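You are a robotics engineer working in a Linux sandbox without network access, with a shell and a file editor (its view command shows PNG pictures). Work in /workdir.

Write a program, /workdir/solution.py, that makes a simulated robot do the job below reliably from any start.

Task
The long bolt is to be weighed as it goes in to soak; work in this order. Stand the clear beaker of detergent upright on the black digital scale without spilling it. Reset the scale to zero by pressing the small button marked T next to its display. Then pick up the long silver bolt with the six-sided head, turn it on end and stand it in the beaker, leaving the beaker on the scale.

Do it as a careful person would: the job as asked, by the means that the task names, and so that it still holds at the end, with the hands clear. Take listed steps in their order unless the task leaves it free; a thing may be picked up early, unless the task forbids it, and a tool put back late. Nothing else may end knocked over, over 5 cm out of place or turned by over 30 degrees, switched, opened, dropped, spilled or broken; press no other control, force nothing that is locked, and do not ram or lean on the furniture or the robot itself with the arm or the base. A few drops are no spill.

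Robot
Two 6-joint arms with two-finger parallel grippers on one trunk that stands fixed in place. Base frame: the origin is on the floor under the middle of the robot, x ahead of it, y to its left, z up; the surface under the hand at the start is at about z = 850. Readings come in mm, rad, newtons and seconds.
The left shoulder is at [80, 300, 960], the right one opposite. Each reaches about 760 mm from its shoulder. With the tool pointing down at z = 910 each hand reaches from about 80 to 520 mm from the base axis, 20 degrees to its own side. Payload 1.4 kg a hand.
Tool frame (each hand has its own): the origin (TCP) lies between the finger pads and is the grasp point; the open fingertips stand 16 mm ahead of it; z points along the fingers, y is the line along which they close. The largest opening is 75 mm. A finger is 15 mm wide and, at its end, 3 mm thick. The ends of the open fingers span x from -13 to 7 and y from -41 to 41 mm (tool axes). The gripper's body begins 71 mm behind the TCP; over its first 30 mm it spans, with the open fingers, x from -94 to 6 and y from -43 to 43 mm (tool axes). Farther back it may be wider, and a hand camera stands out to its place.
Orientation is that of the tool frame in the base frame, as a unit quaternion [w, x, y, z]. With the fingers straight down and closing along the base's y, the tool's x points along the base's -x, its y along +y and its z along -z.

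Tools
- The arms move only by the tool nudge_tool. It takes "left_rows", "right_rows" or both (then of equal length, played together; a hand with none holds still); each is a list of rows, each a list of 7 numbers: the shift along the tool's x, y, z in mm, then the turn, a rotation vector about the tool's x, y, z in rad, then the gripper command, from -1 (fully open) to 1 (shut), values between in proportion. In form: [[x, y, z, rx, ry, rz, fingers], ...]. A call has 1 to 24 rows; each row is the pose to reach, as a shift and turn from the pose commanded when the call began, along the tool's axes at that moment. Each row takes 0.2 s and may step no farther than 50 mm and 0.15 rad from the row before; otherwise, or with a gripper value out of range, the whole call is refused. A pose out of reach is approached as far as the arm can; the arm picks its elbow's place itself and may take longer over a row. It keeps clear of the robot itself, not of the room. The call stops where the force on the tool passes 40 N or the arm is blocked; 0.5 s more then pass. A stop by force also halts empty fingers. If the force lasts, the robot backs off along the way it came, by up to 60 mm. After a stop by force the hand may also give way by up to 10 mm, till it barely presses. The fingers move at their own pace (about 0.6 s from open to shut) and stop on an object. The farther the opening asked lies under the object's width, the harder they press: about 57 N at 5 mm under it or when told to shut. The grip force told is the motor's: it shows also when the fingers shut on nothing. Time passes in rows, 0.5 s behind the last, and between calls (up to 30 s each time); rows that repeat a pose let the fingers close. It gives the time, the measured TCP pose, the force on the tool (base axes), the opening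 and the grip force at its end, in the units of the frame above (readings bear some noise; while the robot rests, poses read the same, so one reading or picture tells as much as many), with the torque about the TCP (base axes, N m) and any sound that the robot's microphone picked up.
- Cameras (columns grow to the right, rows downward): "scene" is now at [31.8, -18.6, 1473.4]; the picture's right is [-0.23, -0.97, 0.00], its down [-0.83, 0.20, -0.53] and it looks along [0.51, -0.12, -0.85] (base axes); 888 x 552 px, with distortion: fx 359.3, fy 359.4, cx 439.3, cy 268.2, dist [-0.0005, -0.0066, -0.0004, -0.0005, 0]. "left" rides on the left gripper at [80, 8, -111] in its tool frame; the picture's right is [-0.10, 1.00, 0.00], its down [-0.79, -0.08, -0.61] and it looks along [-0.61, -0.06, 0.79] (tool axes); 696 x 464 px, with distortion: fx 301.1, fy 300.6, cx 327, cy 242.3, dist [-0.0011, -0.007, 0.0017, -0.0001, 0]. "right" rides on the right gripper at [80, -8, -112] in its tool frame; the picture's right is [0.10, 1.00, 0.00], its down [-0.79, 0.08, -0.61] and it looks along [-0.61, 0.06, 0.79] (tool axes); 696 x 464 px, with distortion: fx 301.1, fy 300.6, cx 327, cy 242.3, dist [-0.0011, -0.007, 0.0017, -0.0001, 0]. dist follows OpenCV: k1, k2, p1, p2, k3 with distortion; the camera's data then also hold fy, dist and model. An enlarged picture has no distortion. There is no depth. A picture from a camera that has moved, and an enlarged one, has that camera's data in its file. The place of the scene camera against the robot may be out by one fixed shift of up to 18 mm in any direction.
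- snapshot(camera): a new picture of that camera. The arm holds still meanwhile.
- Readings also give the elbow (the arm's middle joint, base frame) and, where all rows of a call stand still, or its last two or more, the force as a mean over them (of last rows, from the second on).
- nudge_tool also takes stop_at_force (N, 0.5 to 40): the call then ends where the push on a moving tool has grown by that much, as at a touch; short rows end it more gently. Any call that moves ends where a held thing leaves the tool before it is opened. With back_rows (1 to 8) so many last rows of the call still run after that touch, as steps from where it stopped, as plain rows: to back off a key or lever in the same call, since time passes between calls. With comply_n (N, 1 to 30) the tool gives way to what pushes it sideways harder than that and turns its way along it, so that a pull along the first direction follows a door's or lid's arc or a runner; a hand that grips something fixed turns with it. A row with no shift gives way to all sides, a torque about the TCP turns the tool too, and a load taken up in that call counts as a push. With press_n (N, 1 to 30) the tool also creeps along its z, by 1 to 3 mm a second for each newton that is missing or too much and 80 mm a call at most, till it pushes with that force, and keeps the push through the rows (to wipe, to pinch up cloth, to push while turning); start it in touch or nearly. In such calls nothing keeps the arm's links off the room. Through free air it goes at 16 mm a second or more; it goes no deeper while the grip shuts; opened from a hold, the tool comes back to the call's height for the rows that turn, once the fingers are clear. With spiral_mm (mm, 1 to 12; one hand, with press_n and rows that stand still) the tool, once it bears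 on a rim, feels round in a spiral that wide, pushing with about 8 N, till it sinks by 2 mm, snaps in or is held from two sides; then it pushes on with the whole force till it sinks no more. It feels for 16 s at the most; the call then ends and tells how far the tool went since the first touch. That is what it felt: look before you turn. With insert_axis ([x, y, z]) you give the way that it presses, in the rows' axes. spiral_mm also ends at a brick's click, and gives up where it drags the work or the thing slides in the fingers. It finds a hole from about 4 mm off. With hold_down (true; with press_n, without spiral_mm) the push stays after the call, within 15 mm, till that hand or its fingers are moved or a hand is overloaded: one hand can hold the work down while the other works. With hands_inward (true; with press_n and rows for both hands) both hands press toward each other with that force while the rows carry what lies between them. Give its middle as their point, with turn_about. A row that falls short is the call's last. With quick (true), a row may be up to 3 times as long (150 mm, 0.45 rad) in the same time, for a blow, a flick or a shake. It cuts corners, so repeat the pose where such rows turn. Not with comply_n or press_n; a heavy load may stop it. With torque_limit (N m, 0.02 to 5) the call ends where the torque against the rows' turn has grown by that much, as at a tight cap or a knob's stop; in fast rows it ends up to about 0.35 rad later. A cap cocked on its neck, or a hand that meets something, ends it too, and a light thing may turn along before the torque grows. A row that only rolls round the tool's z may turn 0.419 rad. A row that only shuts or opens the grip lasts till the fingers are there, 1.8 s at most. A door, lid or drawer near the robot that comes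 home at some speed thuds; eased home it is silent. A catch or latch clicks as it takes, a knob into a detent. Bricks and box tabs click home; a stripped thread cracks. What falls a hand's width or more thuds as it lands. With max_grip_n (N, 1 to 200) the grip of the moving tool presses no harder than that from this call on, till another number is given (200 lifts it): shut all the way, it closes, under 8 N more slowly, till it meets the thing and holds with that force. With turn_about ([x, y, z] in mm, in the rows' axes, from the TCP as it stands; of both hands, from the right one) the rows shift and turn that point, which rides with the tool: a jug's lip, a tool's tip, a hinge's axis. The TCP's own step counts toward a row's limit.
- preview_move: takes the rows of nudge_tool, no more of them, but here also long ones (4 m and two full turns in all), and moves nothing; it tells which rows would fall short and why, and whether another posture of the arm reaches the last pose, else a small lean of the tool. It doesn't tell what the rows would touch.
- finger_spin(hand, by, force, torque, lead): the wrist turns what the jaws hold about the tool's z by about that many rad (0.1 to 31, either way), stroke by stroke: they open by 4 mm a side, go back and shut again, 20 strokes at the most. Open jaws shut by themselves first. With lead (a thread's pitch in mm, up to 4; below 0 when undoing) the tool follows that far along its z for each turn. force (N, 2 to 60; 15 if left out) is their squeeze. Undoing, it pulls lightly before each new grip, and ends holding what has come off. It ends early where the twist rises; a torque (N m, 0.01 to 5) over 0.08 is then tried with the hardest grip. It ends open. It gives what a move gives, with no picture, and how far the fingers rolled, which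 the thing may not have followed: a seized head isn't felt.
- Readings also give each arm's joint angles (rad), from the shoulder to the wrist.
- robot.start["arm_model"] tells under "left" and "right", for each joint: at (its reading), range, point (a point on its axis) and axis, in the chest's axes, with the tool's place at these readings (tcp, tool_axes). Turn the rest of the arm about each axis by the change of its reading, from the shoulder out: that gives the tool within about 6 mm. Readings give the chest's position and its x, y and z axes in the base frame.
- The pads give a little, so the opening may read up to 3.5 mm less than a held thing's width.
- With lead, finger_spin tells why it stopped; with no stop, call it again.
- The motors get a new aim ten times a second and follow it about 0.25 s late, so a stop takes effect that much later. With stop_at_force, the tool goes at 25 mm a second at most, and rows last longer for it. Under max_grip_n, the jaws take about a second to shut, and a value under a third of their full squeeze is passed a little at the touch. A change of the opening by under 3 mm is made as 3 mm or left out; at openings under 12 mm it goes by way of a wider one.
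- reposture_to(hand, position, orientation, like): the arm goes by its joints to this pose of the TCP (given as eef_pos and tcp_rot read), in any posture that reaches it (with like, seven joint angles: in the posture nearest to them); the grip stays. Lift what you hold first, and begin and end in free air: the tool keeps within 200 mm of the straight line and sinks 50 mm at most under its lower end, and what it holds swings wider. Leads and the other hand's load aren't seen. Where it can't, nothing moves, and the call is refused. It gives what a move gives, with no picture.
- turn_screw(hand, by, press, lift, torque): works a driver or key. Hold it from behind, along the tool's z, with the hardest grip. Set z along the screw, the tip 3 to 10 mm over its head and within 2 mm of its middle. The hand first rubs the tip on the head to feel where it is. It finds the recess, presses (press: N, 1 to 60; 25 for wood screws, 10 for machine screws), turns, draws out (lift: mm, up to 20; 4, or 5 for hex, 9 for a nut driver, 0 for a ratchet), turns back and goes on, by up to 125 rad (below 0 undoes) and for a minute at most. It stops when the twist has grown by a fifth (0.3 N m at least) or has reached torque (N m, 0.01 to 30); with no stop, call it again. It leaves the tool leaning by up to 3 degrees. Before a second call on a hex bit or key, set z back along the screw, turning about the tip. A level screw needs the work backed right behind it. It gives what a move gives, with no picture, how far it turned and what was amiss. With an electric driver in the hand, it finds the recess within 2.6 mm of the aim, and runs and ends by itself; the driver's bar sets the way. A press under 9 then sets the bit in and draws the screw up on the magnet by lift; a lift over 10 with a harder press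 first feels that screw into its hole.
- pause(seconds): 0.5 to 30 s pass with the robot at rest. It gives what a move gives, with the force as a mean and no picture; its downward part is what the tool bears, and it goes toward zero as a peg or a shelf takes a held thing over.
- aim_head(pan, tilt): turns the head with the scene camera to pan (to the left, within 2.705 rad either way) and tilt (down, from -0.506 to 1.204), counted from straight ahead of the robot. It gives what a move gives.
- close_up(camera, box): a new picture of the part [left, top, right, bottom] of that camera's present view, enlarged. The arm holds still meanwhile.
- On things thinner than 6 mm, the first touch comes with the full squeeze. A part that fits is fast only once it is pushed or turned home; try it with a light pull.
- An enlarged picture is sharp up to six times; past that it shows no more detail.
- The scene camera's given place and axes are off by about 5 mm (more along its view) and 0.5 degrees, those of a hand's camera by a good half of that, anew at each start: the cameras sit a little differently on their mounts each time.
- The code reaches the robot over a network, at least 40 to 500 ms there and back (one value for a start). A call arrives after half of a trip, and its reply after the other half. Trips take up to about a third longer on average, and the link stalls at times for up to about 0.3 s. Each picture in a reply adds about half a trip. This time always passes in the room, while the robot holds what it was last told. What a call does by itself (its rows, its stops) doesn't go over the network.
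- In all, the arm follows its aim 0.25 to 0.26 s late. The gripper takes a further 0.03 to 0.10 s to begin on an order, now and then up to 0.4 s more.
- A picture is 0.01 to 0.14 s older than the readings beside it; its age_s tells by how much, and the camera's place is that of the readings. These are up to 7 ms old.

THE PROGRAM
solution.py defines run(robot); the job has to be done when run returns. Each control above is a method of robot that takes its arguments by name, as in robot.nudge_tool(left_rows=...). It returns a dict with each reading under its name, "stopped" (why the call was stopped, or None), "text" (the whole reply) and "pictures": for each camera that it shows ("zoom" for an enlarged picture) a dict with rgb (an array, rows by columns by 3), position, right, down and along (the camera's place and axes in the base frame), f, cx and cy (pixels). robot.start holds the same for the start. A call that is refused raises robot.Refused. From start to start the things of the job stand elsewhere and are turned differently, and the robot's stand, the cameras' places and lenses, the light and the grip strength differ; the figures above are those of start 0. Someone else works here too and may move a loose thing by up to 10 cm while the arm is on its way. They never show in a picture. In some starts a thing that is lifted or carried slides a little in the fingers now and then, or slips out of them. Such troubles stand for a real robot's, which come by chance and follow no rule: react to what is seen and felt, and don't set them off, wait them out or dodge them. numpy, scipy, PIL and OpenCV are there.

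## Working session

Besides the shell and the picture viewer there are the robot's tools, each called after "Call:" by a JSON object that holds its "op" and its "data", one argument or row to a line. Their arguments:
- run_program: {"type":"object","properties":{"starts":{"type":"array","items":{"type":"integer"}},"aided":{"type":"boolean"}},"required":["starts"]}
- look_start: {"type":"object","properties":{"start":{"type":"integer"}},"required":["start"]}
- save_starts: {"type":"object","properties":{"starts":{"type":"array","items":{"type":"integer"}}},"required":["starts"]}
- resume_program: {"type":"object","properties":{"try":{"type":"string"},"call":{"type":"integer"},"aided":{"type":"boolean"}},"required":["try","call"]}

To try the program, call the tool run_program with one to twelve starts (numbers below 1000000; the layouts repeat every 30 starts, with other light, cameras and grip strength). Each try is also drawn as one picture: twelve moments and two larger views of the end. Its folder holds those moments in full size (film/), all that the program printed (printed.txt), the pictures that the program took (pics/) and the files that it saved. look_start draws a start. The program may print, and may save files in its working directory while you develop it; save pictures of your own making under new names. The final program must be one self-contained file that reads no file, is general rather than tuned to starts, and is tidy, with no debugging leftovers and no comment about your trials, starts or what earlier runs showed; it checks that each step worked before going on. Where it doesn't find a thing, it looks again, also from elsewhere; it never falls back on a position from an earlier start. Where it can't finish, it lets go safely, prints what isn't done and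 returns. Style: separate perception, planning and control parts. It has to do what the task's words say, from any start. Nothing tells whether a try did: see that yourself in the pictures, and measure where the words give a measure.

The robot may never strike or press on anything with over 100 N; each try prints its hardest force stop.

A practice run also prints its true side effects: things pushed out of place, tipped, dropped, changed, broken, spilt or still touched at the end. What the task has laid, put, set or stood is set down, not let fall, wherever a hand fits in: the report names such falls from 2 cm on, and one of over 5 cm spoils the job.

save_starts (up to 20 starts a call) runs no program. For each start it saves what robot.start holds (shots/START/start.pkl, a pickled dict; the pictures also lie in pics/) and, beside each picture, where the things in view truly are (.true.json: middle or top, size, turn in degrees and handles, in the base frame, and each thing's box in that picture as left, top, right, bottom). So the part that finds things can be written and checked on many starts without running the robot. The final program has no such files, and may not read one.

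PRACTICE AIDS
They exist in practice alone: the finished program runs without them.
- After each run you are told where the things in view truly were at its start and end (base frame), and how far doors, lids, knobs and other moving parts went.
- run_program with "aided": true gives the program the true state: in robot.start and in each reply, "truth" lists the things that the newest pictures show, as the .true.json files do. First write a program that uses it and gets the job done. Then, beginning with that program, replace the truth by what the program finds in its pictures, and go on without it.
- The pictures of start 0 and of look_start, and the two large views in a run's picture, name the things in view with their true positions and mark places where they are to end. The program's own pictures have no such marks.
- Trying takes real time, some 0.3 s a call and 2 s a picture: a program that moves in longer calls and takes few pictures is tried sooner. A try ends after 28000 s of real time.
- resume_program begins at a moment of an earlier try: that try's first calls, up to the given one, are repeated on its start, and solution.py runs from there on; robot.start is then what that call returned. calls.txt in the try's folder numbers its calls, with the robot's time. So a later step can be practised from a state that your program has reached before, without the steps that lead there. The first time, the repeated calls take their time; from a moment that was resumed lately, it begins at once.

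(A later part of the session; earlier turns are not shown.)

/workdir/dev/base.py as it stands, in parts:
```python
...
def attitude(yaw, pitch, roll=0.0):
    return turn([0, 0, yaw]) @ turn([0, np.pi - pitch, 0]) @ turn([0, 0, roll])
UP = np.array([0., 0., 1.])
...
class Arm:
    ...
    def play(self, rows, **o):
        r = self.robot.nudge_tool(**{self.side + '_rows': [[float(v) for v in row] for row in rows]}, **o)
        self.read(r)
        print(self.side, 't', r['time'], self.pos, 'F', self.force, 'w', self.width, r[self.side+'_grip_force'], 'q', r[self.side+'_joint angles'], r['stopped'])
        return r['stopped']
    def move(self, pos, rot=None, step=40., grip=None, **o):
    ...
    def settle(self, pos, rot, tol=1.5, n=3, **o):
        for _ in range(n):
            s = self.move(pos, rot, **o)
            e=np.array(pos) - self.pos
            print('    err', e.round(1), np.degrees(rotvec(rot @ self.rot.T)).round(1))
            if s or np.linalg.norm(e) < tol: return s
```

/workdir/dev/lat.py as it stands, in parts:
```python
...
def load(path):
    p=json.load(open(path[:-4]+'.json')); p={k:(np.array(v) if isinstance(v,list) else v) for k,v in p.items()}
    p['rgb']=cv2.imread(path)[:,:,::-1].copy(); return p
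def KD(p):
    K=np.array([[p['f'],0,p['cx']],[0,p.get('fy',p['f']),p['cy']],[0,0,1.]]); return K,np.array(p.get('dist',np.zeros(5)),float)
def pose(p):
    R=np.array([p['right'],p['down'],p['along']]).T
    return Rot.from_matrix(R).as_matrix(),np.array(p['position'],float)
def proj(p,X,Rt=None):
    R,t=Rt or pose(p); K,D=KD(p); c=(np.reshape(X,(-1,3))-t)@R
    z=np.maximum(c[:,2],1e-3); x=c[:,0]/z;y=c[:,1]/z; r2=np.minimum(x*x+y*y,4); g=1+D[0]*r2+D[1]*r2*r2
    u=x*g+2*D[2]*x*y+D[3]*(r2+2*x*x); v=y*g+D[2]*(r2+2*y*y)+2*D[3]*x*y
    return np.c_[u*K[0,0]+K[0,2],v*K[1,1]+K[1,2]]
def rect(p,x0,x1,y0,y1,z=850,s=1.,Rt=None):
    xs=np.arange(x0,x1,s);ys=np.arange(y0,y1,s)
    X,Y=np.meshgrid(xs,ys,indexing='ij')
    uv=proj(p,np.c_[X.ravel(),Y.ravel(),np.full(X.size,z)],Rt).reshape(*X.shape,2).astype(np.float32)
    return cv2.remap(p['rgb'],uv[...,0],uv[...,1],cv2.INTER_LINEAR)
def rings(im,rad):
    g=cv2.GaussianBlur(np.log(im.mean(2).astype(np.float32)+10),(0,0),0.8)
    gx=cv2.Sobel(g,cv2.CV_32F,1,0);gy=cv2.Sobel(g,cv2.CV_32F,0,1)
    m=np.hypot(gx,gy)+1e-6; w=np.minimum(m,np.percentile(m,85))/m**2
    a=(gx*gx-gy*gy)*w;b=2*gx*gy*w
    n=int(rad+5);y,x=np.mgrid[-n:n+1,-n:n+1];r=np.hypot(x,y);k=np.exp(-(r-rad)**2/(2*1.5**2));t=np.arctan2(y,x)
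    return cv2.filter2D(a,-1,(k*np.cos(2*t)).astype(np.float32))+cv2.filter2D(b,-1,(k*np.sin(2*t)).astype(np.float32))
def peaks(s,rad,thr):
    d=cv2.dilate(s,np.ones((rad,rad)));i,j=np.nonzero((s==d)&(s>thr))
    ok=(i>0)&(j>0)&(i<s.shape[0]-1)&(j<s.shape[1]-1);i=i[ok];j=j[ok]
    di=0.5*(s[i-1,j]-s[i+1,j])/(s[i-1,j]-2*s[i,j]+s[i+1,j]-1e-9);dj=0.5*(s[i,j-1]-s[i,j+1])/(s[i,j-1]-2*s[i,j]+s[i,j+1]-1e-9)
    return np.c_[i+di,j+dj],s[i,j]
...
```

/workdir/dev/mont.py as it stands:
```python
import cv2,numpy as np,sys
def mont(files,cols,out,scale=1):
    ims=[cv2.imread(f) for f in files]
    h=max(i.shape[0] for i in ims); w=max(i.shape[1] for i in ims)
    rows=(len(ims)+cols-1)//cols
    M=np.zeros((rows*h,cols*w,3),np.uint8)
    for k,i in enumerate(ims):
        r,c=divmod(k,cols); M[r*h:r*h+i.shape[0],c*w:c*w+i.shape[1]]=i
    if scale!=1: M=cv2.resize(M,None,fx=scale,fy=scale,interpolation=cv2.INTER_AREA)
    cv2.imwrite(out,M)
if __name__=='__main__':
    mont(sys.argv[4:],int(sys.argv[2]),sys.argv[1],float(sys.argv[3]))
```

Call:
{"op": "run_program", "data": {
  "starts": [0],
  "aided": true
}}

```text
start 0: the program ran to its end; ended at 68 s after 58 calls; force stops 0; side effects: none; picture: runs/004_start0/film.png
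truly, at the start (base frame, mm): cup of bath detergent middle [480.0, 173.0, 897.0], turned -59.0 degrees; small digital scale pan top [728.0, 20.0, 868.0], turned -90.0 degrees; small digital scale tare button middle [624.0, -35.0, 869.0], slid to -0.0 (shut 0.0, open 2.0); long hex bolt middle [451.0, -87.0, 856.0], turned -124.0 degrees; face gear middle [555.0, -310.0, 857.0], turned -90.0 degrees; scorched armature middle [470.0, -500.0, 871.0], turned -90.0 degrees; grease brush middle [395.0, -520.0, 858.0], turned -90.0 degrees; new armature middle [545.0, -500.0, 871.0], turned -90.0 degrees; ball bearing started in its seat middle [675.0, -350.0, 872.0], slid to 0.0 (shut 0.0, open 6.0); motor end shield middle [675.0, -350.0, 860.0], turned -90.0 degrees; hammer gear case middle [770.0, 356.0, 894.0], turned -67.0 degrees; fuse test key middle [671.0, -556.0, 880.0], slid to -0.0 (shut 0.0, open 2.0); small digital scale middle [710.0, 20.0, 859.0], turned -90.0 degrees; hammer plug middle [687.0, 616.0, 866.0], turned -60.0 degrees; cartridge fuse middle [660.0, -639.0, 855.0], turned -90.0 degrees; hammer armature middle [796.0, 509.0, 893.0], turned to -0.0 degrees (shut 0.0, open 360.0)
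truly, at the end (base frame, mm): cup of bath detergent middle [481.0, 172.0, 897.0], turned -58.0 degrees; small digital scale pan top [728.0, 20.0, 868.0], turned -90.0 degrees; small digital scale tare button middle [624.0, -35.0, 869.0], slid to -0.0 (shut 0.0, open 2.0); long hex bolt middle [451.0, -87.0, 856.0], turned -124.0 degrees; face gear middle [555.0, -310.0, 857.0], turned -90.0 degrees; small digital scale middle [710.0, 20.0, 859.0], turned -90.0 degrees; ball bearing started in its seat middle [675.0, -350.0, 872.0], slid to 0.0 (shut 0.0, open 6.0); motor end shield middle [675.0, -350.0, 860.0], turned -90.0 degrees; scorched armature middle [470.0, -500.0, 871.0], turned -90.0 degrees; new armature middle [545.0, -500.0, 871.0], turned -90.0 degrees; crank gear in the case middle [714.0, 456.0, 917.0], turned to -0.0 degrees (shut 0.0, open 360.0); grease brush middle [395.0, -520.0, 858.0], turned -90.0 degrees; press ram middle [840.0, -270.0, 1042.0], slid to 0.0 (shut 0.0, open 32.0)
truly, parts that move: small digital scale tare button slides from 0 (shut) to 2 (open) mm: -0 at the start, -0 to 0.7 on the way, -0 at the end; ball bearing started in its seat slides from 0 (shut) to 6 (open) mm: 0 at the start, 0 to 0 on the way, 0 at the end; fuse test key slides from 0 (shut) to 2 (open) mm: -0 at the start, -0 to -0 on the way, -0 at the end; hammer armature turns from 0 (shut) to 360 (open) degrees: -0 at the start, -0 to -0 on the way, -0 at the end; press ram slides from 0 (shut) to 32 (open) mm: 0 at the start, 0 to 0 on the way, 0 at the end; vice jaw slides from 0 (shut) to 80 (open) mm: 0 at the start, 0 to 0 on the way, 0 at the end; vice screw bar turns from 0 (shut) to 200 (open) degrees: 0 at the start, 0 to 0 on the way, 0 at the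 end; crank gear in the case turns from 0 (shut) to 360 (open) degrees: -0 at the start, -0 to -0 on the way, -0 at the end
2 -0.5  0.2] w 75.2 0.1 q [0.241, -0.337, 0.0, 1.953, 0.838, 0.979, -0.595] None
    err [ 0.3 -0.3 -0.2] [-0.1 -0.  -0.3]
left t 43.0 [ 302.4  397.6 1028.9] F [-1.4 -2.1 -4.6] w 75.2 0.0 q [-0.403, -0.581, 0.0, 2.197, 0.742, 1.524, -0.056] None
    err [-2.4  2.4  1.1] [-0.4  0.   1. ]
left t 43.9 [ 300.5  400.9 1029.6] F [-1.  -1.4 -2.3] w 75.2 0.1 q [-0.419, -0.581, 0.0, 2.192, 0.747, 1.524, -0.051] None
    err [-0.5 -0.9  0.4] [-0.1 -0.1  0. ]
right t 46.6 [617.4 -33.5 952.5] F [-2.2 -1.7  0.4] w 0.0 43.8 q [0.442, 1.131, 0.0, 0.311, 0.988, 1.553, -0.014] None
    err [ 6.6 -1.5 -3.5] [-0.6  0.7 -1.4]
right t 47.5 [617.3 -33.8 952.4] F [-0.3 -0.4  0.3] w 0.0 44.1 q [0.442, 1.131, 0.0, 0.311, 0.99, 1.553, -0.012] None
    err [ 6.7 -1.2 -3.4] [-0.6  0.5 -1.3]
right t 48.5 [617.3 -33.7 952.4] F [-1.   0.4  0.6] w 0.0 43.3 q [0.442, 1.131, 0.0, 0.311, 0.99, 1.553, -0.012] None
    err [ 6.7 -1.3 -3.4] [-0.6  0.5 -1.3]
right t 50.1 [624.6 -35.8 888.8] F [11.1  6.   2.5] w 0.0 43.8 q [0.438, 1.098, 0.0, 0.623, 0.74, 1.574, 0.002] None
    err [-0.6  0.8 10.2] [ 0.4 -0.9  0.2]
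right t 51.0 [620.5 -35.7 894.3] F [8.2 4.3 0.4] w 0.0 43.4 q [0.442, 1.061, 0.0, 0.67, 0.726, 1.574, 0.002] None
    err [3.5 0.7 4.7] [ 0.5 -0.8  0.1]
right t 52.0 [622.9 -35.8 898.6] F [-5.7 -2.8 -2.5] w 0.0 43.5 q [0.44, 1.051, 0.0, 0.686, 0.707, 1.573, 0.002] None
    err [1.1 0.8 0.4] [-0.   0.1  0.1]
right t 54.8 [453.  -86.3 913.7] F [10.6  5.7  1.7] w 74.8 0.1 q [0.499, 1.002, 0.0, 0.6, 1.529, 1.574, 0.002] None
    err [-2.  -0.7  2.3] [-0.   0.6  0.1]
right t 55.8 [452.8 -86.2 913.6] F [7.  3.3 0.6] w 74.8 0.1 q [0.499, 1.002, 0.0, 0.6, 1.531, 1.574, 0.002] None
    err [-1.8 -0.8  2.4] [-0.   0.6  0.1]
right t 56.8 [448.7 -87.7 922.5] F [5.2 3.3 0.6] w 74.8 0.1 q [0.499, 0.976, 0.0, 0.616, 1.541, 1.571, 0.002] None
    err [ 2.3  0.7 -6.5] [-0.2  0.4  0.1]
right t 60.1 [449.4 -86.  913.1] F [9.4 3.9 1.5] w 74.8 0.1 q [0.407, 0.778, 0.0, 1.012, 1.363, 1.569, 1.293] None
    err [ 1.6 -1.   2.9] [ 0.2 -0.7 -0.6]
right t 61.0 [450.4 -86.8 914.7] F [ 3.2  2.2 -0.9] w 74.8 0.0 q [0.405, 0.768, 0.0, 1.023, 1.354, 1.571, 1.3] None
    err [ 0.6 -0.2  1.3] [ 0.  -0.3 -0.1]
right t 66.5 [454.4 -88.8 918. ] F [8.  2.6 1.1] w 74.8 0.0 q [0.586, 0.771, 0.0, 1.004, 1.36, 1.573, -1.288] None
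    err [-3.4  1.8 -2. ] [-0.1  0.4  1.1]
right t 67.5 [451.3 -88.4 916.2] F [5.4 3.6 2. ] w 74.8 0.0 q [0.592, 0.759, 0.0, 1.033, 1.346, 1.573, -1.3] None
    err [-0.3  1.4 -0.2] [-0.   0.2  0.2]
```

```bash
cd /workdir; R=runs/004_start0; head -n 62 $R/printed.txt | cut -c1-130; ls $R/pics/*.png; python3 dev/mont.py view/a.png 3 0.8 $(ls $R/pics/*_left.png $R/pics/*_right.png | grep -v 000_)
```

```text
left t 2.7 [398.6 303.3 983.8] F [-2.2  0.6 -2.9] w 75.2 0.1 q [-0.005, 0.443, 0.0, 1.269, 1.436, 1.576, -0.007] None
right t 4.0 [ 397.6 -297.9  985.5] F [-3.4  0.7 -3.1] w 75.2 0.0 q [0.003, 0.44, 0.0, 1.264, 1.445, 1.564, -0.005] None
left t 6.2 [ 299.1  399.3 1035.8] F [ 2.9 -1.5  4.1] w 75.2 0.0 q [-0.415, -0.59, 0.0, 2.173, 0.768, 1.525, -0.042] None
    err [ 0.9  0.7 -5.8] [ 0.   0.3 -0.3]
left t 7.2 [ 299.3  399.8 1030.7] F [ 1.3 -1.2  2.6] w 75.2 0.1 q [-0.422, -0.592, 0.0, 2.196, 0.749, 1.517, -0.049] None
    err [ 0.7  0.2 -0.7] [0.1 0.4 0. ]
right t 9.4 [ 300.2 -398.4 1032.7] F [1.9 1.8 4.1] w 75.2 0.0 q [-0.41, -0.588, 0.0, 2.185, 0.756, 1.529, -0.038] None
    err [-0.2 -1.6 -2.7] [-0.1  0.4  0.3]
right t 10.4 [ 299.4 -400.2 1031.4] F [0.5 0.8 1.9] w 75.2 0.0 q [-0.422, -0.588, 0.0, 2.19, 0.752, 1.517, -0.051] None
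    err [ 0.6  0.2 -1.4] [-0.1  0.3 -0.1]
right t 11.3 [ 300.  -400.1 1029.3] F [-1.  -0.2 -0.6] w 75.2 0.0 q [-0.417, -0.583, 0.0, 2.192, 0.75, 1.522, -0.051] None
    err [0.  0.1 0.7] [ 0.  -0.3 -0. ]
left t 13.7 [373.8 203.2 998.9] F [-4.8  1.7 -2.5] w 75.2 0.0 q [0.302, -0.101, 0.0, 1.888, 0.827, 1.578, 0.009] None
    err [0.9 1.6 1.1] [-0.1  0.3 -0.2]
left t 14.7 [374.1 204.9 999.3] F [-5.5 -0.3 -4.9] w 75.2 0.1 q [0.291, -0.098, 0.0, 1.881, 0.834, 1.564, -0.003] None
    err [ 0.6 -0.1  0.7] [ 0.2 -0.   0.1]
left t 16.5 [395.5 199.1 958.9] F [ 1.1 -1.1  0.2] w 75.2 0.0 q [0.29, -0.194, 0.0, 2.232, 0.333, 1.566, -0.003] None
    err [-1.6 -0.1  1.1] [-0.2 -0.9  0.2]
left t 17.4 [393.7 199.  960. ] F [ 5.6 -2.2  2. ] w 75.2 0.1 q [0.293, -0.216, 0.0, 2.258, 0.311, 1.567, -0.005] None
    err [0.2 0.  0. ] [0.1 0.3 0.2]
left t 19.0 [404.1 195.5 941.4] F [ 5.7 -1.   1.1] w 75.2 0.0 q [0.297, -0.274, 0.0, 2.557, -0.19, 1.573, -0.003] None
    err [-0.7  0.7 -1.4] [-0.2  0.1  0.2]
left t 19.9 [403.  196.7 939.5] F [ 0.7 -1.1  2.3] w 75.2 0.1 q [0.293, -0.274, 0.0, 2.564, -0.194, 1.573, 0.002] None
    err [ 0.4 -0.5  0.5] [ 0.  -0.1 -0.1]
left t 21.5 [411.9 194.1 927.8] F [-0.1  0.6  4.1] w 75.2 0.0 q [0.291, -0.211, 0.0, 2.662, -0.452, 1.569, 0.0] None
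    err [ 1.1 -0.8 -2.8] [ 0.3  0.4 -0. ]
left t 22.5 [412.2 193.9 924.6] F [-1.1  0.2  3.4] w 75.2 0.0 q [0.291, -0.199, 0.0, 2.663, -0.459, 1.571, 0.0] None
    err [ 0.8 -0.6  0.4] [-0.   0.1 -0.1]
left t 24.0 [446.8 184.3 921.9] F [-4.7  1.9  0.7] w 75.2 0.1 q [0.29, -0.038, 0.0, 2.534, -0.483, 1.567, -0.002] None
    err [ 4.5 -2.6  3.1] [-0.1 -0.3  0. ]
left t 25.0 [453.3 181.2 924.5] F [-4.1  1.9 -0.2] w 75.2 0.0 q [0.293, -0.019, 0.0, 2.506, -0.48, 1.569, -0.002] None
    err [-2.   0.5  0.5] [-0.  -0.   0.1]
left t 25.9 [453.2 181.1 924.9] F [-0.8  1.  -2.6] w 75.2 0.0 q [0.293, -0.019, 0.0, 2.506, -0.48, 1.569, 0.0] None
    err [-1.9  0.6  0.1] [-0.  -0.   0.1]
left t 27.5 [397.9 196.1 933.2] F [ 5.5 -0.1 -0.1] w 75.2 0.0 q [0.3, -0.295, 0.0, 2.691, -0.396, 1.576, 0.002] None
    err [-4.   2.9 -3.2] [ 0.   0.5 -0.1]
left t 28.5 [392.4 199.5 928.4] F [ 1.   0.1 -0.3] w 75.2 0.1 q [0.295, -0.311, 0.0, 2.714, -0.391, 1.574, 0.002] None
    err [ 1.5 -0.5  1.6] [-0.2 -0.2 -0.1]
left t 29.5 [392.3 199.7 928. ] F [ 0.2  0.2 -1.5] w 75.2 0.0 q [0.295, -0.311, 0.0, 2.712, -0.389, 1.573, 0.0] None
    err [ 1.6 -0.7  2. ] [-0.1 -0.3 -0.1]
left t 30.8 [ 394.3  199.8 1027.1] F [-0.8 -0.3 -3.8] w 75.2 0.0 q [0.288, -0.471, 0.0, 2.381, 0.106, 1.566, -0.002] None
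    err [-0.4 -0.8  2.9] [-0.1 -0.5 -0.1]
left t 31.8 [ 393.7  199.7 1030.8] F [ 0.8  0.7 -1.4] w 75.2 0.1 q [0.29, -0.48, 0.0, 2.381, 0.106, 1.566, -0.002] None
    err [ 0.2 -0.7 -0.8] [ 0.2 -0.1  0.1]
left t 33.7 [ 397.1   82.5 1064.3] F [-2.2  0.7 -2.8] w 75.2 0.0 q [0.347, -0.222, 0.0, 2.14, 0.075, 0.93, -0.272] None
    err [ 2.9 -2.5 -4.3] [ 0.4  0.9 -0.7]
left t 34.7 [ 401.    79.  1059.6] F [-5.3  2.  -3.1] w 75.2 0.1 q [0.347, -0.187, 0.0, 2.115, 0.087, 0.915, -0.283] None
    err [-1.   1.   0.4] [ 0.1 -0.   0.3]
right t 37.6 [ 330.3 -162.2 1060.1] F [0.6 0.5 0.3] w 75.2 0.0 q [0.237, -0.346, 0.0, 1.96, 0.831, 0.991, -0.588] None
    err [-0.3  2.2 -0.1] [0.2 0.4 0.7]
right t 38.7 [ 329.7 -159.7 1060.2] F [-0.2 -0.5  0.2] w 75.2 0.1 q [0.241, -0.337, 0.0, 1.953, 0.838, 0.979, -0.595] None
    err [ 0.3 -0.3 -0.2] [-0.1 -0.  -0.3]
left t 43.0 [ 302.4  397.6 1028.9] F [-1.4 -2.1 -4.6] w 75.2 0.0 q [-0.403, -0.581, 0.0, 2.197, 0.742, 1.524, -0.056] None
    err [-2.4  2.4  1.1] [-0.4  0.   1. ]
left t 43.9 [ 300.5  400.9 1029.6] F [-1.  -1.4 -2.3] w 75.2 0.1 q [-0.419, -0.581, 0.0, 2.192, 0.747, 1.524, -0.051] None
    err [-0.5 -0.9  0.4] [-0.1 -0.1  0. ]
right t 46.6 [617.4 -33.5 952.5] F [-2.2 -1.7  0.4] w 0.0 43.8 q [0.442, 1.131, 0.0, 0.311, 0.988, 1.553, -0.014] None
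    err [ 6.6 -1.5 -3.5] [-0.6  0.7 -1.4]
right t 47.5 [617.3 -33.8 952.4] F [-0.3 -0.4  0.3] w 0.0 44.1 q [0.442, 1.131, 0.0, 0.311, 0.99, 1.553, -0.012] None
    err [ 6.7 -1.2 -3.4] [-0.6  0.5 -1.3]
right t 48.5 [617.3 -33.7 952.4] F [-1.   0.4  0.6] w 0.0 43.3 q [0.442, 1.131, 0.0, 0.311, 0.99, 1.553, -0.012] None
    err [ 6.7 -1.3 -3.4] [-0.6  0.5 -1.3]
runs/004_start0/pics/000_left.png
runs/004_start0/pics/000_right.png
runs/004_start0/pics/000_scene.png
runs/004_start0/pics/011_scene.png
runs/004_start0/pics/014_left.png
runs/004_start0/pics/018_left.png
runs/004_start0/pics/021_left.png
runs/004_start0/pics/025_left.png
runs/004_start0/pics/029_left.png
runs/004_start0/pics/041_right.png
runs/004_start0/pics/043_left.png
runs/004_start0/pics/044_zoom.png
runs/004_start0/pics/051_right.png
runs/004_start0/pics/056_right.png
runs/004_start0/pics/057_scene.png
runs/004_start0/pics/061_right.png
runs/004_start0/pics/065_right.png
runs/004_start0/pics/069_right.png
```

View /workdir/view/a.png

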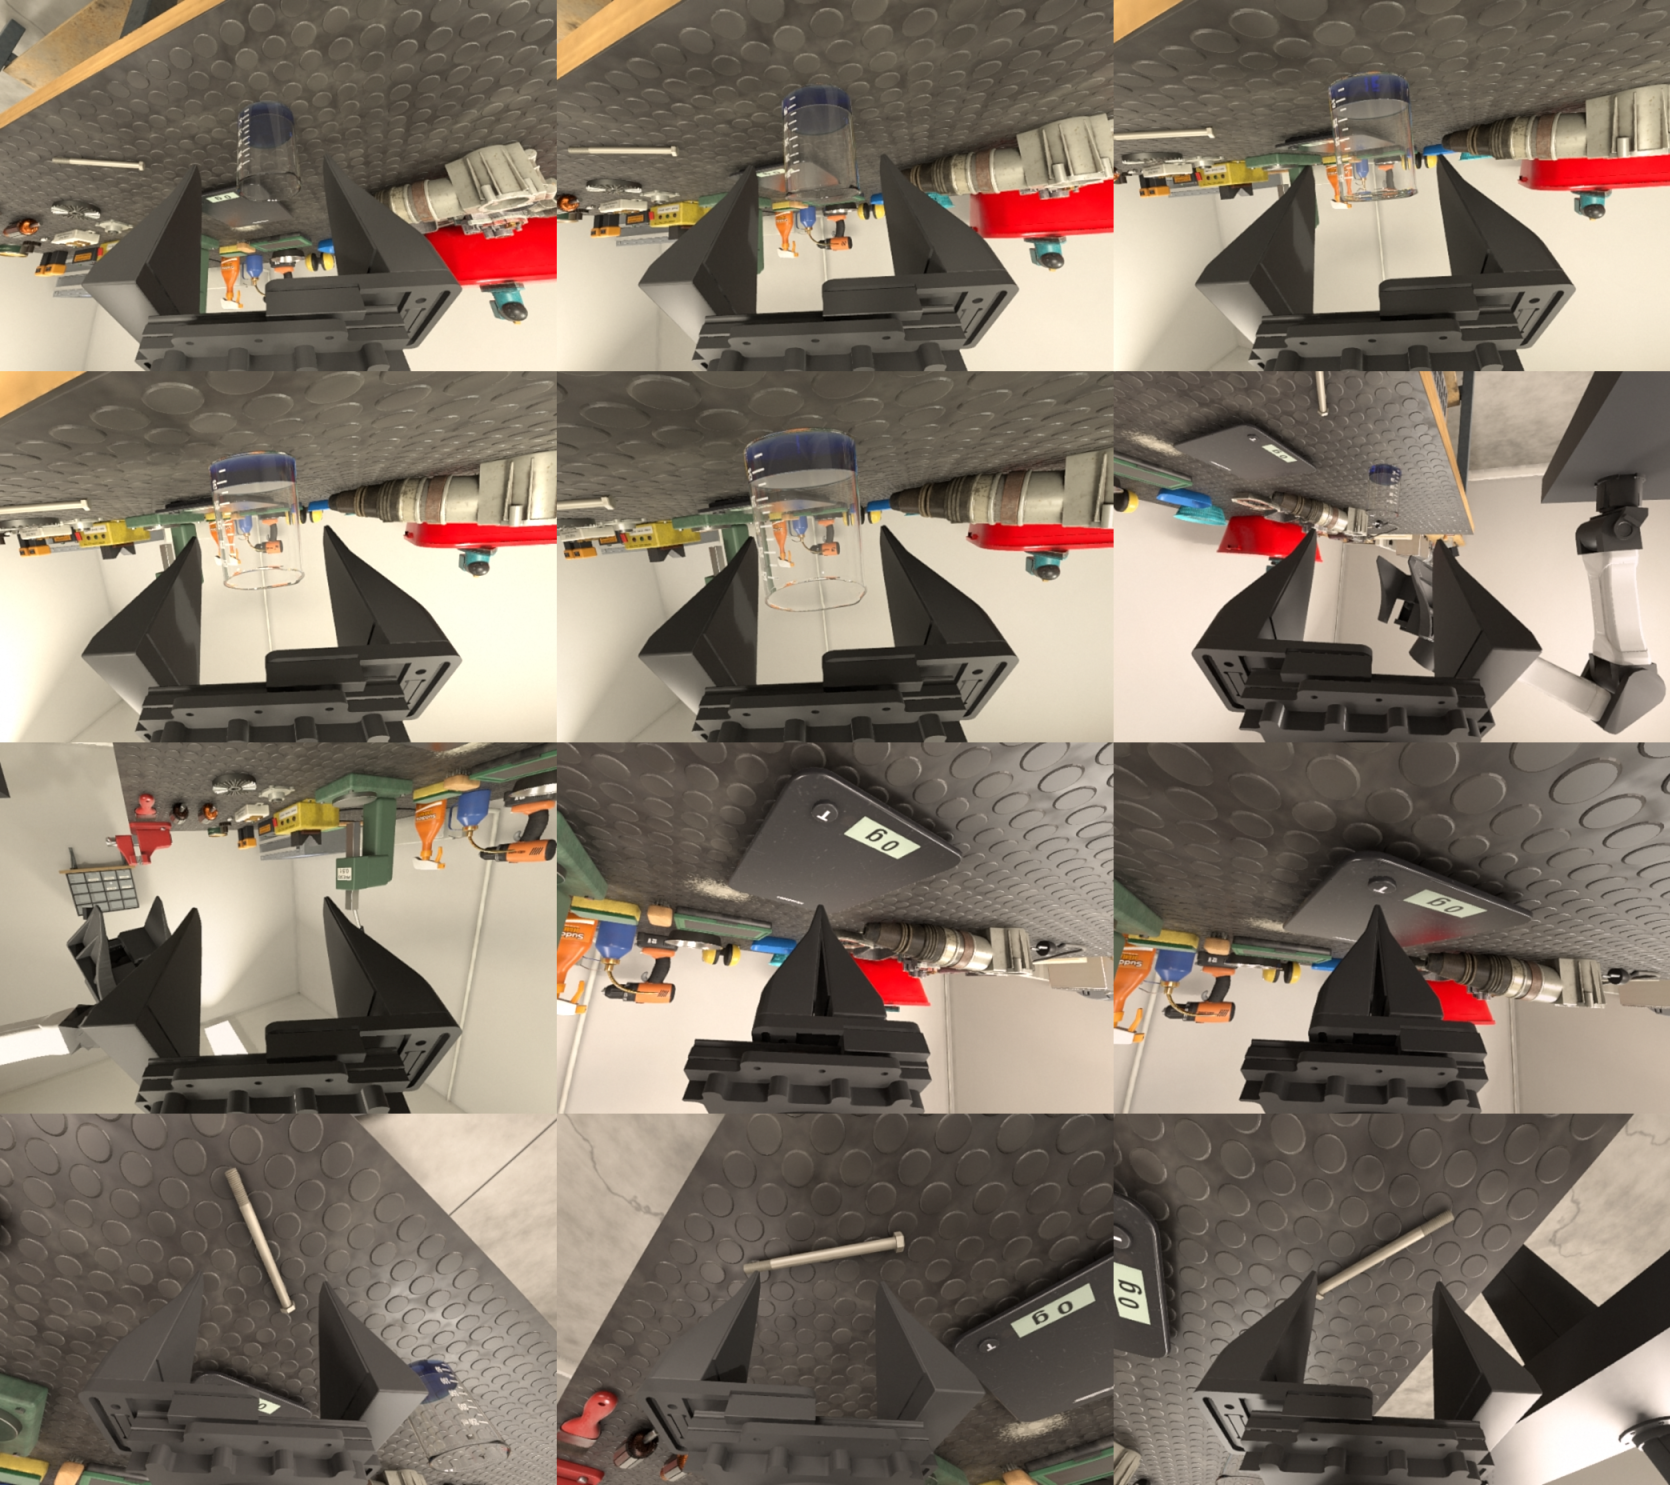

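```bash
cd /workdir; cat > dev/lat2.py <<'E'
from lat import *
from scipy.optimize import minimize
def rays(p,uv):
    K,D=KD(p); n=cv2.undistortPoints(np.reshape(uv,(-1,1,2)).astype(float),K,D).reshape(-1,2); return np.c_[n,np.ones(len(n))]
def hit(r,R,t,z=850):
    d=r@R.T; return t+d*((z-t[2])/d[:,2])[:,None]
def studs(p,Rt,rng):
    R,t=Rt; c=t.copy(); fw=R[:,2].copy(); fw[2]=0; c=c+fw/np.linalg.norm(fw)*rng*0.6
    x0,y0=c[0]-rng,c[1]-rng
    im=rect(p,x0,x0+2*rng,y0,y0+2*rng,s=0.7,Rt=Rt); s=rings(im,10.2/0.7)
    pk,v=peaks(s,23,0.35*np.percentile(s,99.95)); pk=pk*0.7+[x0,y0]
    X=np.c_[pk,np.full(len(pk),850)]; uv=proj(p,X,Rt)
    ok=((X-t)@R[:,2]>20)&(uv[:,0]>5)&(uv[:,1]>5)&(uv[:,0]<p['rgb'].shape[1]-5)&(uv[:,1]<p['rgb'].shape[0]-5)
    return uv[ok],v[ok]
def latpose(p,P=27.,origin=(0,0),anchor=None,rng=200):
    R0,t0=pose(p); uv,v=studs(p,(R0,t0),rng); r=rays(p,uv)
    def mk(x): return Rot.from_rotvec(np.radians(x[:3])).as_matrix()@R0, t0+[0,0,x[3]]
    def coh(x):
        X=hit(r,*mk(x))[:,:2]; d=np.linalg.norm(X-t0[:2],axis=1); w=v/(1+(d/150)**2)
        return -np.abs((w[:,None]*np.exp(2j*np.pi*X/P)).sum(0)).sum()/w.sum()/2
    g=np.random.default_rng(0); c=g.normal(size=(3000,4))*[2.5,2.5,2.5,6]; f=np.array([coh(x) for x in c])
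    x=min((minimize(coh,c[k],method='Nelder-Mead') for k in f.argsort()[:6]),key=lambda s:s.fun).x
    R,t=mk(x); uv,v=studs(p,(R,t),rng); r=rays(p,uv)
    X=hit(r,R,t)[:,:2]; ph=np.angle((v[:,None]*np.exp(2j*np.pi*(X-origin)/P)).sum(0))/2/np.pi*P
    t=t-[*ph,0]
    if anchor is not None:
        e=(t+R@R0.T@(anchor-t0)-anchor)[:2]; t=t-[*(np.round(e/P)*P),0]
    for it in range(2):
        X=hit(r,R,t)[:,:2]; G=np.round((X-origin)/P)*P+origin; ok=np.linalg.norm(X-G,axis=1)<3
        G3=np.c_[G[ok],np.full(ok.sum(),850)]
        def res(y): return (proj(p,G3,(Rot.from_rotvec(y[:3]).as_matrix()@R,t+y[3:]))-uv[ok]).ravel()
        s=least_squares(res,np.zeros(6),loss='soft_l1'); R,t=Rot.from_rotvec(s.x[:3]).as_matrix()@R,t+s.x[3:]
    return R,t,ok.sum(),np.median(np.abs(s.fun))
if __name__=='__main__':
    # lattice pitch and origin from the scene pictures and the true button
    for s in range(0,14):
        p=load(f'/workdir/shots/{s}/pics/000_scene.png'); T={x['name']:x for x in json.load(open(f'/workdir/shots/{s}/pics/000_scene.true.json'))['things']}
        B=np.array(T['small digital scale tare button']['centre'])
        im=rect(p,B[0]-250,B[0]+200,B[1]-200,B[1]+250,s=0.7); sc=rings(im,10.2/0.7)
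        pk,v=peaks(sc,23,0.35*np.percentile(sc,99.95)); pk=pk*0.7+[-250,-200]
        im=rect(p,B[0]-30,B[0]+30,B[1]-30,B[1]+20,z=871,s=0.25).mean(2); w=np.maximum(im-(im.max()+np.median(im))/2,0); i,j=np.indices(w.shape); off=np.array([(w*i).sum(),(w*j).sum()])/w.sum()*0.25-30
        pk-=off; out=[]
        for ax in (0,1):
            P=np.arange(25,29,0.01); a=np.exp(2j*np.pi*pk[:,ax][None]/P[:,None]).mean(1); k=np.abs(a).argmax(); out+=[P[k],abs(a[k]),np.angle(a[k])/2/np.pi*P[k]]
        print(s,off.round(1),np.round(out,2))
E
cd dev; python3 lat2.py
```

```text
0 [-5.  10.5] [ 26.69   0.5  -12.09  27.12   0.57 -12.44]
1 [5.6 7.4] [26.98  0.78 12.56 27.28  0.78  6.21]
2 [21.5 -0.4] [27.29  0.56 12.1  27.61  0.63  7.56]
3 [15.9 -1.4] [27.31  0.59 13.32 27.63  0.65  7.72]
4 [13.8 13.6] [ 27.17   0.72 -11.95  27.5    0.75   8.28]
5 [19.4 -5. ] [27.07  0.73 11.6  27.55  0.77  6.68]
6 [ 7.1 -1.7] [26.89  0.63 10.55 27.34  0.65  6.03]
7 [-4.4 10.8] [ 26.32   0.78 -12.88  26.76   0.76   6.92]
8 [16.7  7.7] [27.09  0.51 12.86 27.21  0.53  5.86]
9 [26.4 -3.4] [27.56  0.63 12.39 27.69  0.66  6.92]
10 [11.9  5.8] [26.93  0.74 12.69 27.29  0.75  6.15]
11 [15.2  1.8] [27.3   0.63 10.88 27.56  0.69  6.54]
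12 [ 9.6 13.6] [ 27.14   0.59 -11.2   27.52   0.66   6.69]
13 [16.5 -5.5] [27.29  0.7  11.78 27.53  0.76  6.34]
```

```bash
cd /workdir/dev; cat > err.py <<'E'
from lat2 import *
import glob
P=np.array([27.0,27.35])
def err(f,B,side):
    p=load(f); R0,t0=pose(p)
    cam=np.array([[-0.10,1,0],[-0.79,-0.08,-0.61],[-0.61,-0.06,0.79]]) if side=='left' else np.array([[0.10,1,0],[-0.79,0.08,-0.61],[-0.61,0.06,0.79]])
    Rtool=R0@Rot.from_matrix(cam.T).as_matrix().T; tcp=t0-Rtool@[80,8 if side=='left' else -8,-111.5]
    R,t,n,e=latpose(p,P,np.array(B[:2])+[12.5,6.8],tcp)
    dR=R@R0.T
    return f"tcp {tcp.round(0)} pitch {np.degrees(np.arccos(-Rtool[2,2])):.0f} dTCP {(t+dR@(tcp-t0)-tcp).round(1)} rot(base) {np.degrees(Rot.from_matrix(dR).as_rotvec()).round(1)} rot(tool) {(Rtool.T@np.degrees(Rot.from_matrix(dR).as_rotvec())).round(1)} n {n} e {e:.2f}"
def btn(s):
    return {x['name']:x for x in json.load(open(f'/workdir/shots/{s%30}/pics/000_scene.true.json'))['things']}['small digital scale tare button']['centre']
if __name__=='__main__':
    if len(sys.argv)>1:
        for r in sys.argv[1:]:
            for f in sorted(glob.glob(r+'/pics/*_left.png')+glob.glob(r+'/pics/*_right.png')):
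                try: print(f[-14:],err(f,btn(int(r.rstrip('/').split('start')[-1])),'left' if 'left' in f else 'right'))
                except Exception as e: print(f,'fail')
    else:
        for s in range(10):
            for side in ('left','right'): print(s,side[0],err(f'/workdir/shots/{s}/pics/000_{side}.png',btn(s),side))
E
python3 err.py ../runs/004_start0; python3 err.py
```

```text
s/000_left.png tcp [399. 303. 886.] pitch 1 dTCP [-3.4  5.9  0.8] rot(base) [-1.9  1.6 -1.2] rot(tool) [1.9 1.6 1.2] n 83 e 0.80
/000_right.png tcp [ 397. -296.  885.] pitch 1 dTCP [-7.4 -4.2  5.3] rot(base) [ 0.8 -0.8  0.3] rot(tool) [-0.8 -0.8 -0.3] n 70 e 0.64
s/014_left.png tcp [ 374.  206. 1000.] pitch 30 dTCP [-5.8  5.8 -1.9] rot(base) [ 0.   1.6 -1.8] rot(tool) [1.3 1.6 1.3] n 89 e 0.49
s/018_left.png tcp [394. 201. 960.] pitch 45 dTCP [-4.3  5.7 -5.1] rot(base) [ 0.6  1.9 -1.9] rot(tool) [1.4 2.  1.3] n 74 e 0.61
s/021_left.png tcp [403. 198. 940.] pitch 60 dTCP [-3.3  5.6 -7.5] rot(base) [ 1.1  1.4 -2.1] rot(tool) [1.5 1.7 1.6] n 48 e 0.49
s/025_left.png tcp [413. 195. 925.] pitch 65 dTCP [-0.7 -8.9 14.5] rot(base) [-1.3 -7.5 -2.4] rot(tool) [ 1.8 -7.5  1.8] n 10 e 0.64
s/029_left.png tcp [454. 182. 925.] pitch 65 dTCP [ 8.  -0.1 15.2] rot(base) [ 2.  -7.4  1.6] rot(tool) [-3.2 -6.5  3. ] n 8 e 0.27
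/041_right.png tcp [ 329. -158. 1061.] pitch 50 dTCP [-14.6  22.5   3.8] rot(base) [ 0.2 -1.2 -0.9] rot(tool) [ 1.3 -0.7 -0.1] n 17 e 0.62
../runs/004_start0/pics/043_left.png fail
/051_right.png tcp [617. -33. 953.] pitch 41 dTCP [-5.5 -6.   1.2] rot(base) [-0.2 -0.3  0.4] rot(tool) [-0.  -0.2 -0.6] n 43 e 0.85
/056_right.png tcp [622. -34. 899.] pitch 40 dTCP [-6.2 -6.  -0.3] rot(base) [-0.2  0.1  0.8] rot(tool) [-0.4  0.2 -0.8] n 51 e 0.71
/061_right.png tcp [448. -87. 922.] pitch 1 dTCP [-4.4 -4.2  4.4] rot(base) [0.1 0.  0.2] rot(tool) [-0.1 -0.  -0.2] n 107 e 0.64
/065_right.png tcp [450. -86. 915.] pitch 0 dTCP [-7.2  0.2  4.8] rot(base) [ 0.1 -0.3  0.4] rot(tool) [-0.3 -0.2 -0.4] n 95 e 0.67
/069_right.png tcp [451. -87. 917.] pitch 0 dTCP [-1.9 -4.6  3.9] rot(base) [0.1 0.4 0.2] rot(tool) [-0.4 -0.2 -0.2] n 83 e 0.72
0 l tcp [399. 303. 886.] pitch 1 dTCP [-3.4  5.9  0.8] rot(base) [-1.9  1.6 -1.2] rot(tool) [1.9 1.6 1.2] n 83 e 0.80
0 r tcp [ 397. -296.  885.] pitch 1 dTCP [-7.4 -4.2  5.3] rot(base) [ 0.8 -0.8  0.3] rot(tool) [-0.8 -0.8 -0.3] n 70 e 0.64
1 l tcp [305. 299. 885.] pitch 0 dTCP [-1.8  4.2  0.9] rot(base) [-0.5 -2.6  1.1] rot(tool) [ 0.5 -2.6 -1.1] n 64 e 1.01
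1 r tcp [ 396. -300.  885.] pitch 1 dTCP [-4.7 -3.3  1.9] rot(base) [-1.1  0.6  0.6] rot(tool) [ 1.1  0.6 -0.6] n 96 e 0.70
2 l tcp [401. 296. 887.] pitch 1 dTCP [-5.1  8.8 -0.5] rot(base) [ 2.3  3.  -3.7] rot(tool) [-2.2  3.1  3.7] n 96 e 0.98
2 r tcp [ 399. -297.  885.] pitch 1 dTCP [-4.  -0.6  0.1] rot(base) [ 0.2  0.9 -1.3] rot(tool) [-0.2  0.9  1.3] n 96 e 0.78
3 l tcp [394. 300. 888.] pitch 1 dTCP [-6.7  4.6  4.4] rot(base) [-0.7 -2.2 -1.9] rot(tool) [ 0.7 -2.2  1.9] n 97 e 0.76
3 r tcp [ 397. -298.  884.] pitch 0 dTCP [-7.2  5.1  3.6] rot(base) [-0.4 -1.7  0.5] rot(tool) [ 0.4 -1.7 -0.5] n 86 e 0.77
4 l tcp [398. 300. 886.] pitch 1 dTCP [-9.1  4.5  5.1] rot(base) [2.8 2.7 1.3] rot(tool) [-2.8  2.7 -1.3] n 82 e 0.81
4 r tcp [ 393. -297.  884.] pitch 1 dTCP [-8.   0.4  2.8] rot(base) [-0.1 -3.6  0.6] rot(tool) [ 0.2 -3.6 -0.6] n 88 e 0.79
5 l tcp [305. 300. 886.] pitch 0 dTCP [ 1.9  1.2 -0.1] rot(base) [3.2 1.3 4.4] rot(tool) [-3.3  1.2 -4.4] n 21 e 1.46
5 r tcp [ 397. -304.  885.] pitch 0 dTCP [-8.7 -1.3  4. ] rot(base) [ 3.3  1.1 -1. ] rot(tool) [-3.3  1.2  1. ] n 65 e 0.70
6 l tcp [398. 296. 886.] pitch 0 dTCP [-6.6  6.3 -0.1] rot(base) [ 1.8  0.5 -5.1] rot(tool) [-1.8  0.5  5.1] n 97 e 0.65
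6 r tcp [ 400. -298.  885.] pitch 1 dTCP [-8.2 -1.9  4.5] rot(base) [-1.7  3.   2.8] rot(tool) [ 1.6  3.1 -2.8] n 79 e 0.60
7 l tcp [307. 303. 885.] pitch 0 dTCP [-4.7  4.3  1.9] rot(base) [-0.5  1.5  3.5] rot(tool) [ 0.5  1.5 -3.5] n 69 e 0.75
7 r tcp [ 396. -302.  884.] pitch 0 dTCP [-3.4 -3.5  0.9] rot(base) [ 2.7 -1.8 -1.7] rot(tool) [-2.7 -1.8  1.7] n 98 e 1.01
8 l tcp [398. 298. 884.] pitch 0 dTCP [-5.7  6.  -0.1] rot(base) [ 3.3 -0.1  1.6] rot(tool) [-3.3 -0.  -1.6] n 89 e 0.85
8 r tcp [ 400. -300.  885.] pitch 1 dTCP [-7.9 -4.3  8.5] rot(base) [ 0.7  3.7 -3.6] rot(tool) [-0.7  3.7  3.6] n 89 e 0.65
9 l tcp [397. 297. 885.] pitch 0 dTCP [-3.1  8.1  3.5] rot(base) [-0.1 -1.4 -0.6] rot(tool) [ 0.1 -1.4  0.6] n 101 e 0.75
9 r tcp [ 395. -301.  885.] pitch 1 dTCP [-9.5 -0.5  4.8] rot(base) [-1.7 -3.2 -2.7] rot(tool) [ 1.7 -3.2  2.7] n 99 e 0.83
```

```bash
cd /workdir; R=runs/004_start0; python3 dev/mont.py view/a.png 2 1 $R/pics/044_zoom.png $R/pics/011_scene.png;  python3 dev/mont.py view/b.png 6 0.33 shots/{7,8,9,10,11,12,13,14,15,16,17,18,19,20,21,22,23,24,25,26,27,28,29,30}/pics/000_scene.png
```

```text
(no output)
```

View /workdir/view/a.png

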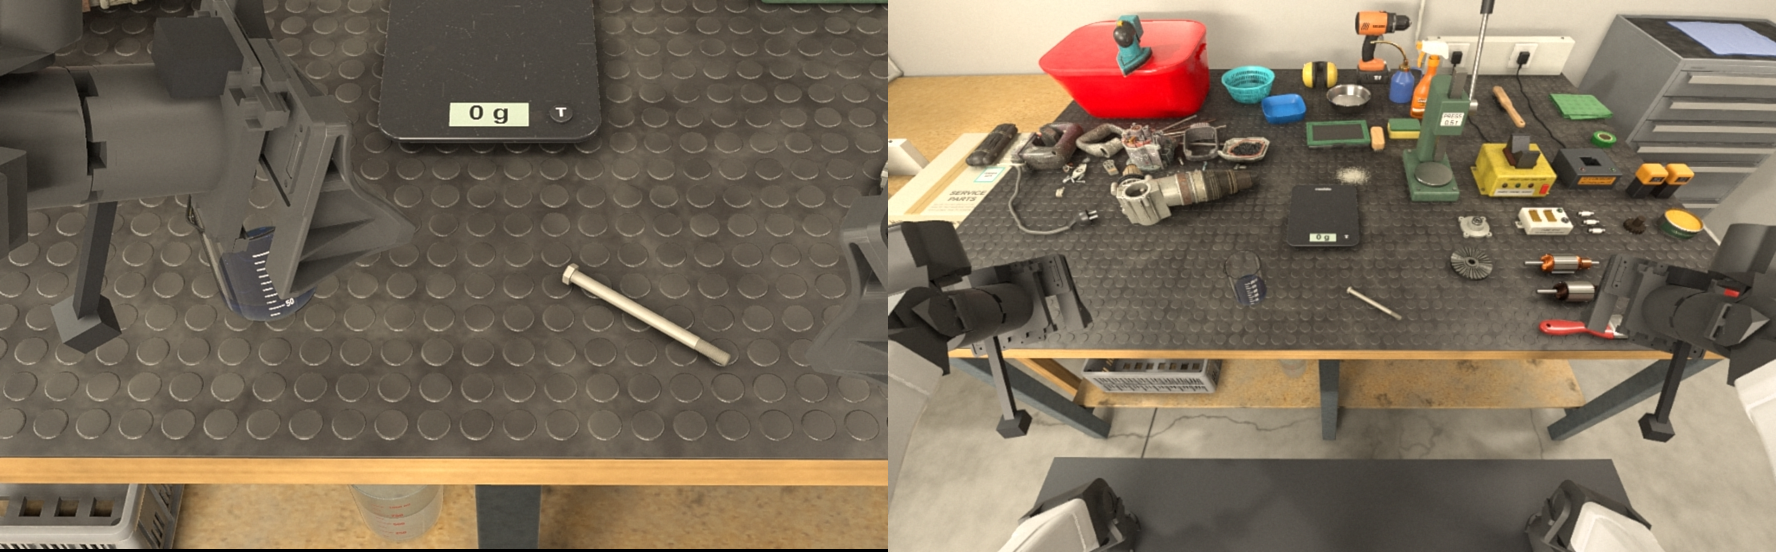

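View /workdir/view/b.png

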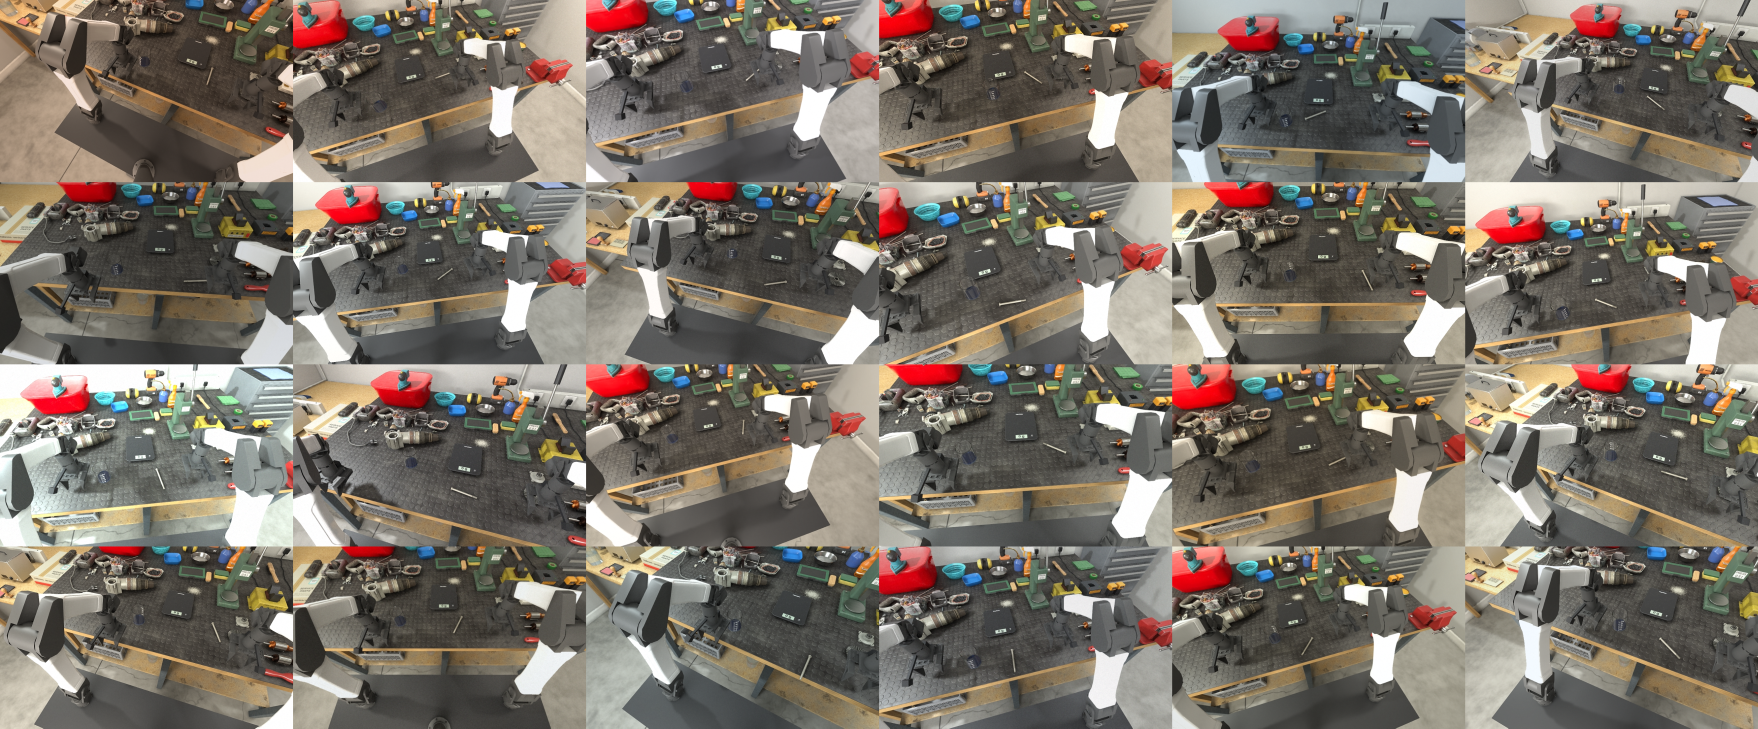

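```bash
cd /workdir/dev; df -h /workdir | tail -1; cat > x2.py <<'E'
def run(robot):
    L,R=Arm(robot,'left'),Arm(robot,'right')
    robot.aim_head(pan=0.0,tilt=0.9)
    d=np.radians
    for a in (L,R):
        a.move([*a.pos[:2],990])
    L.move([300,400,1030],attitude(d(20),d(45)))
    R.move([330,-100,1100],attitude(d(90),d(80)))
    robot.close_up(camera='scene',box=[400,200,640,360])
    R.move([330,-350,1150],attitude(d(-10),d(90)))
    robot.snapshot(camera='right'); robot.close_up(camera='right',box=[200,130,470,310])
    R.move(R.pos,grip=1);R.move(R.pos)
    robot.close_up(camera='right',box=[270,160,390,240])
    for th in (90,75,45,0,-15):
        P=np.array([490,-225,0.]) if th>30 else np.array([410,-225,0.]); yaw=np.arctan2(P[1]+300,P[0]-60); Rt=attitude(yaw,d(th))
        z0={90:965,75:935,45:885,0:882,-15:882}[th]
        R.move(P+UP*max(z0,960),Rt)
        R.settle(P+UP*z0,Rt)
        print('PITCH',th)
        for k in range(12):
            z=R.pos[2]
            R.play([[*(R.rot.T@[0,0,-1.5]),0,0,0,R.grip],[*(R.rot.T@[0,0,-3]),0,0,0,R.grip]])
            if R.force[2]>14: break
        R.play([[*(R.rot.T@[0,0,40]),0,0,0,R.grip]])
E
cat base.py x2.py > ../solution.py
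```

```text
/dev/vda        252G  1.6G   80G   2% /
```

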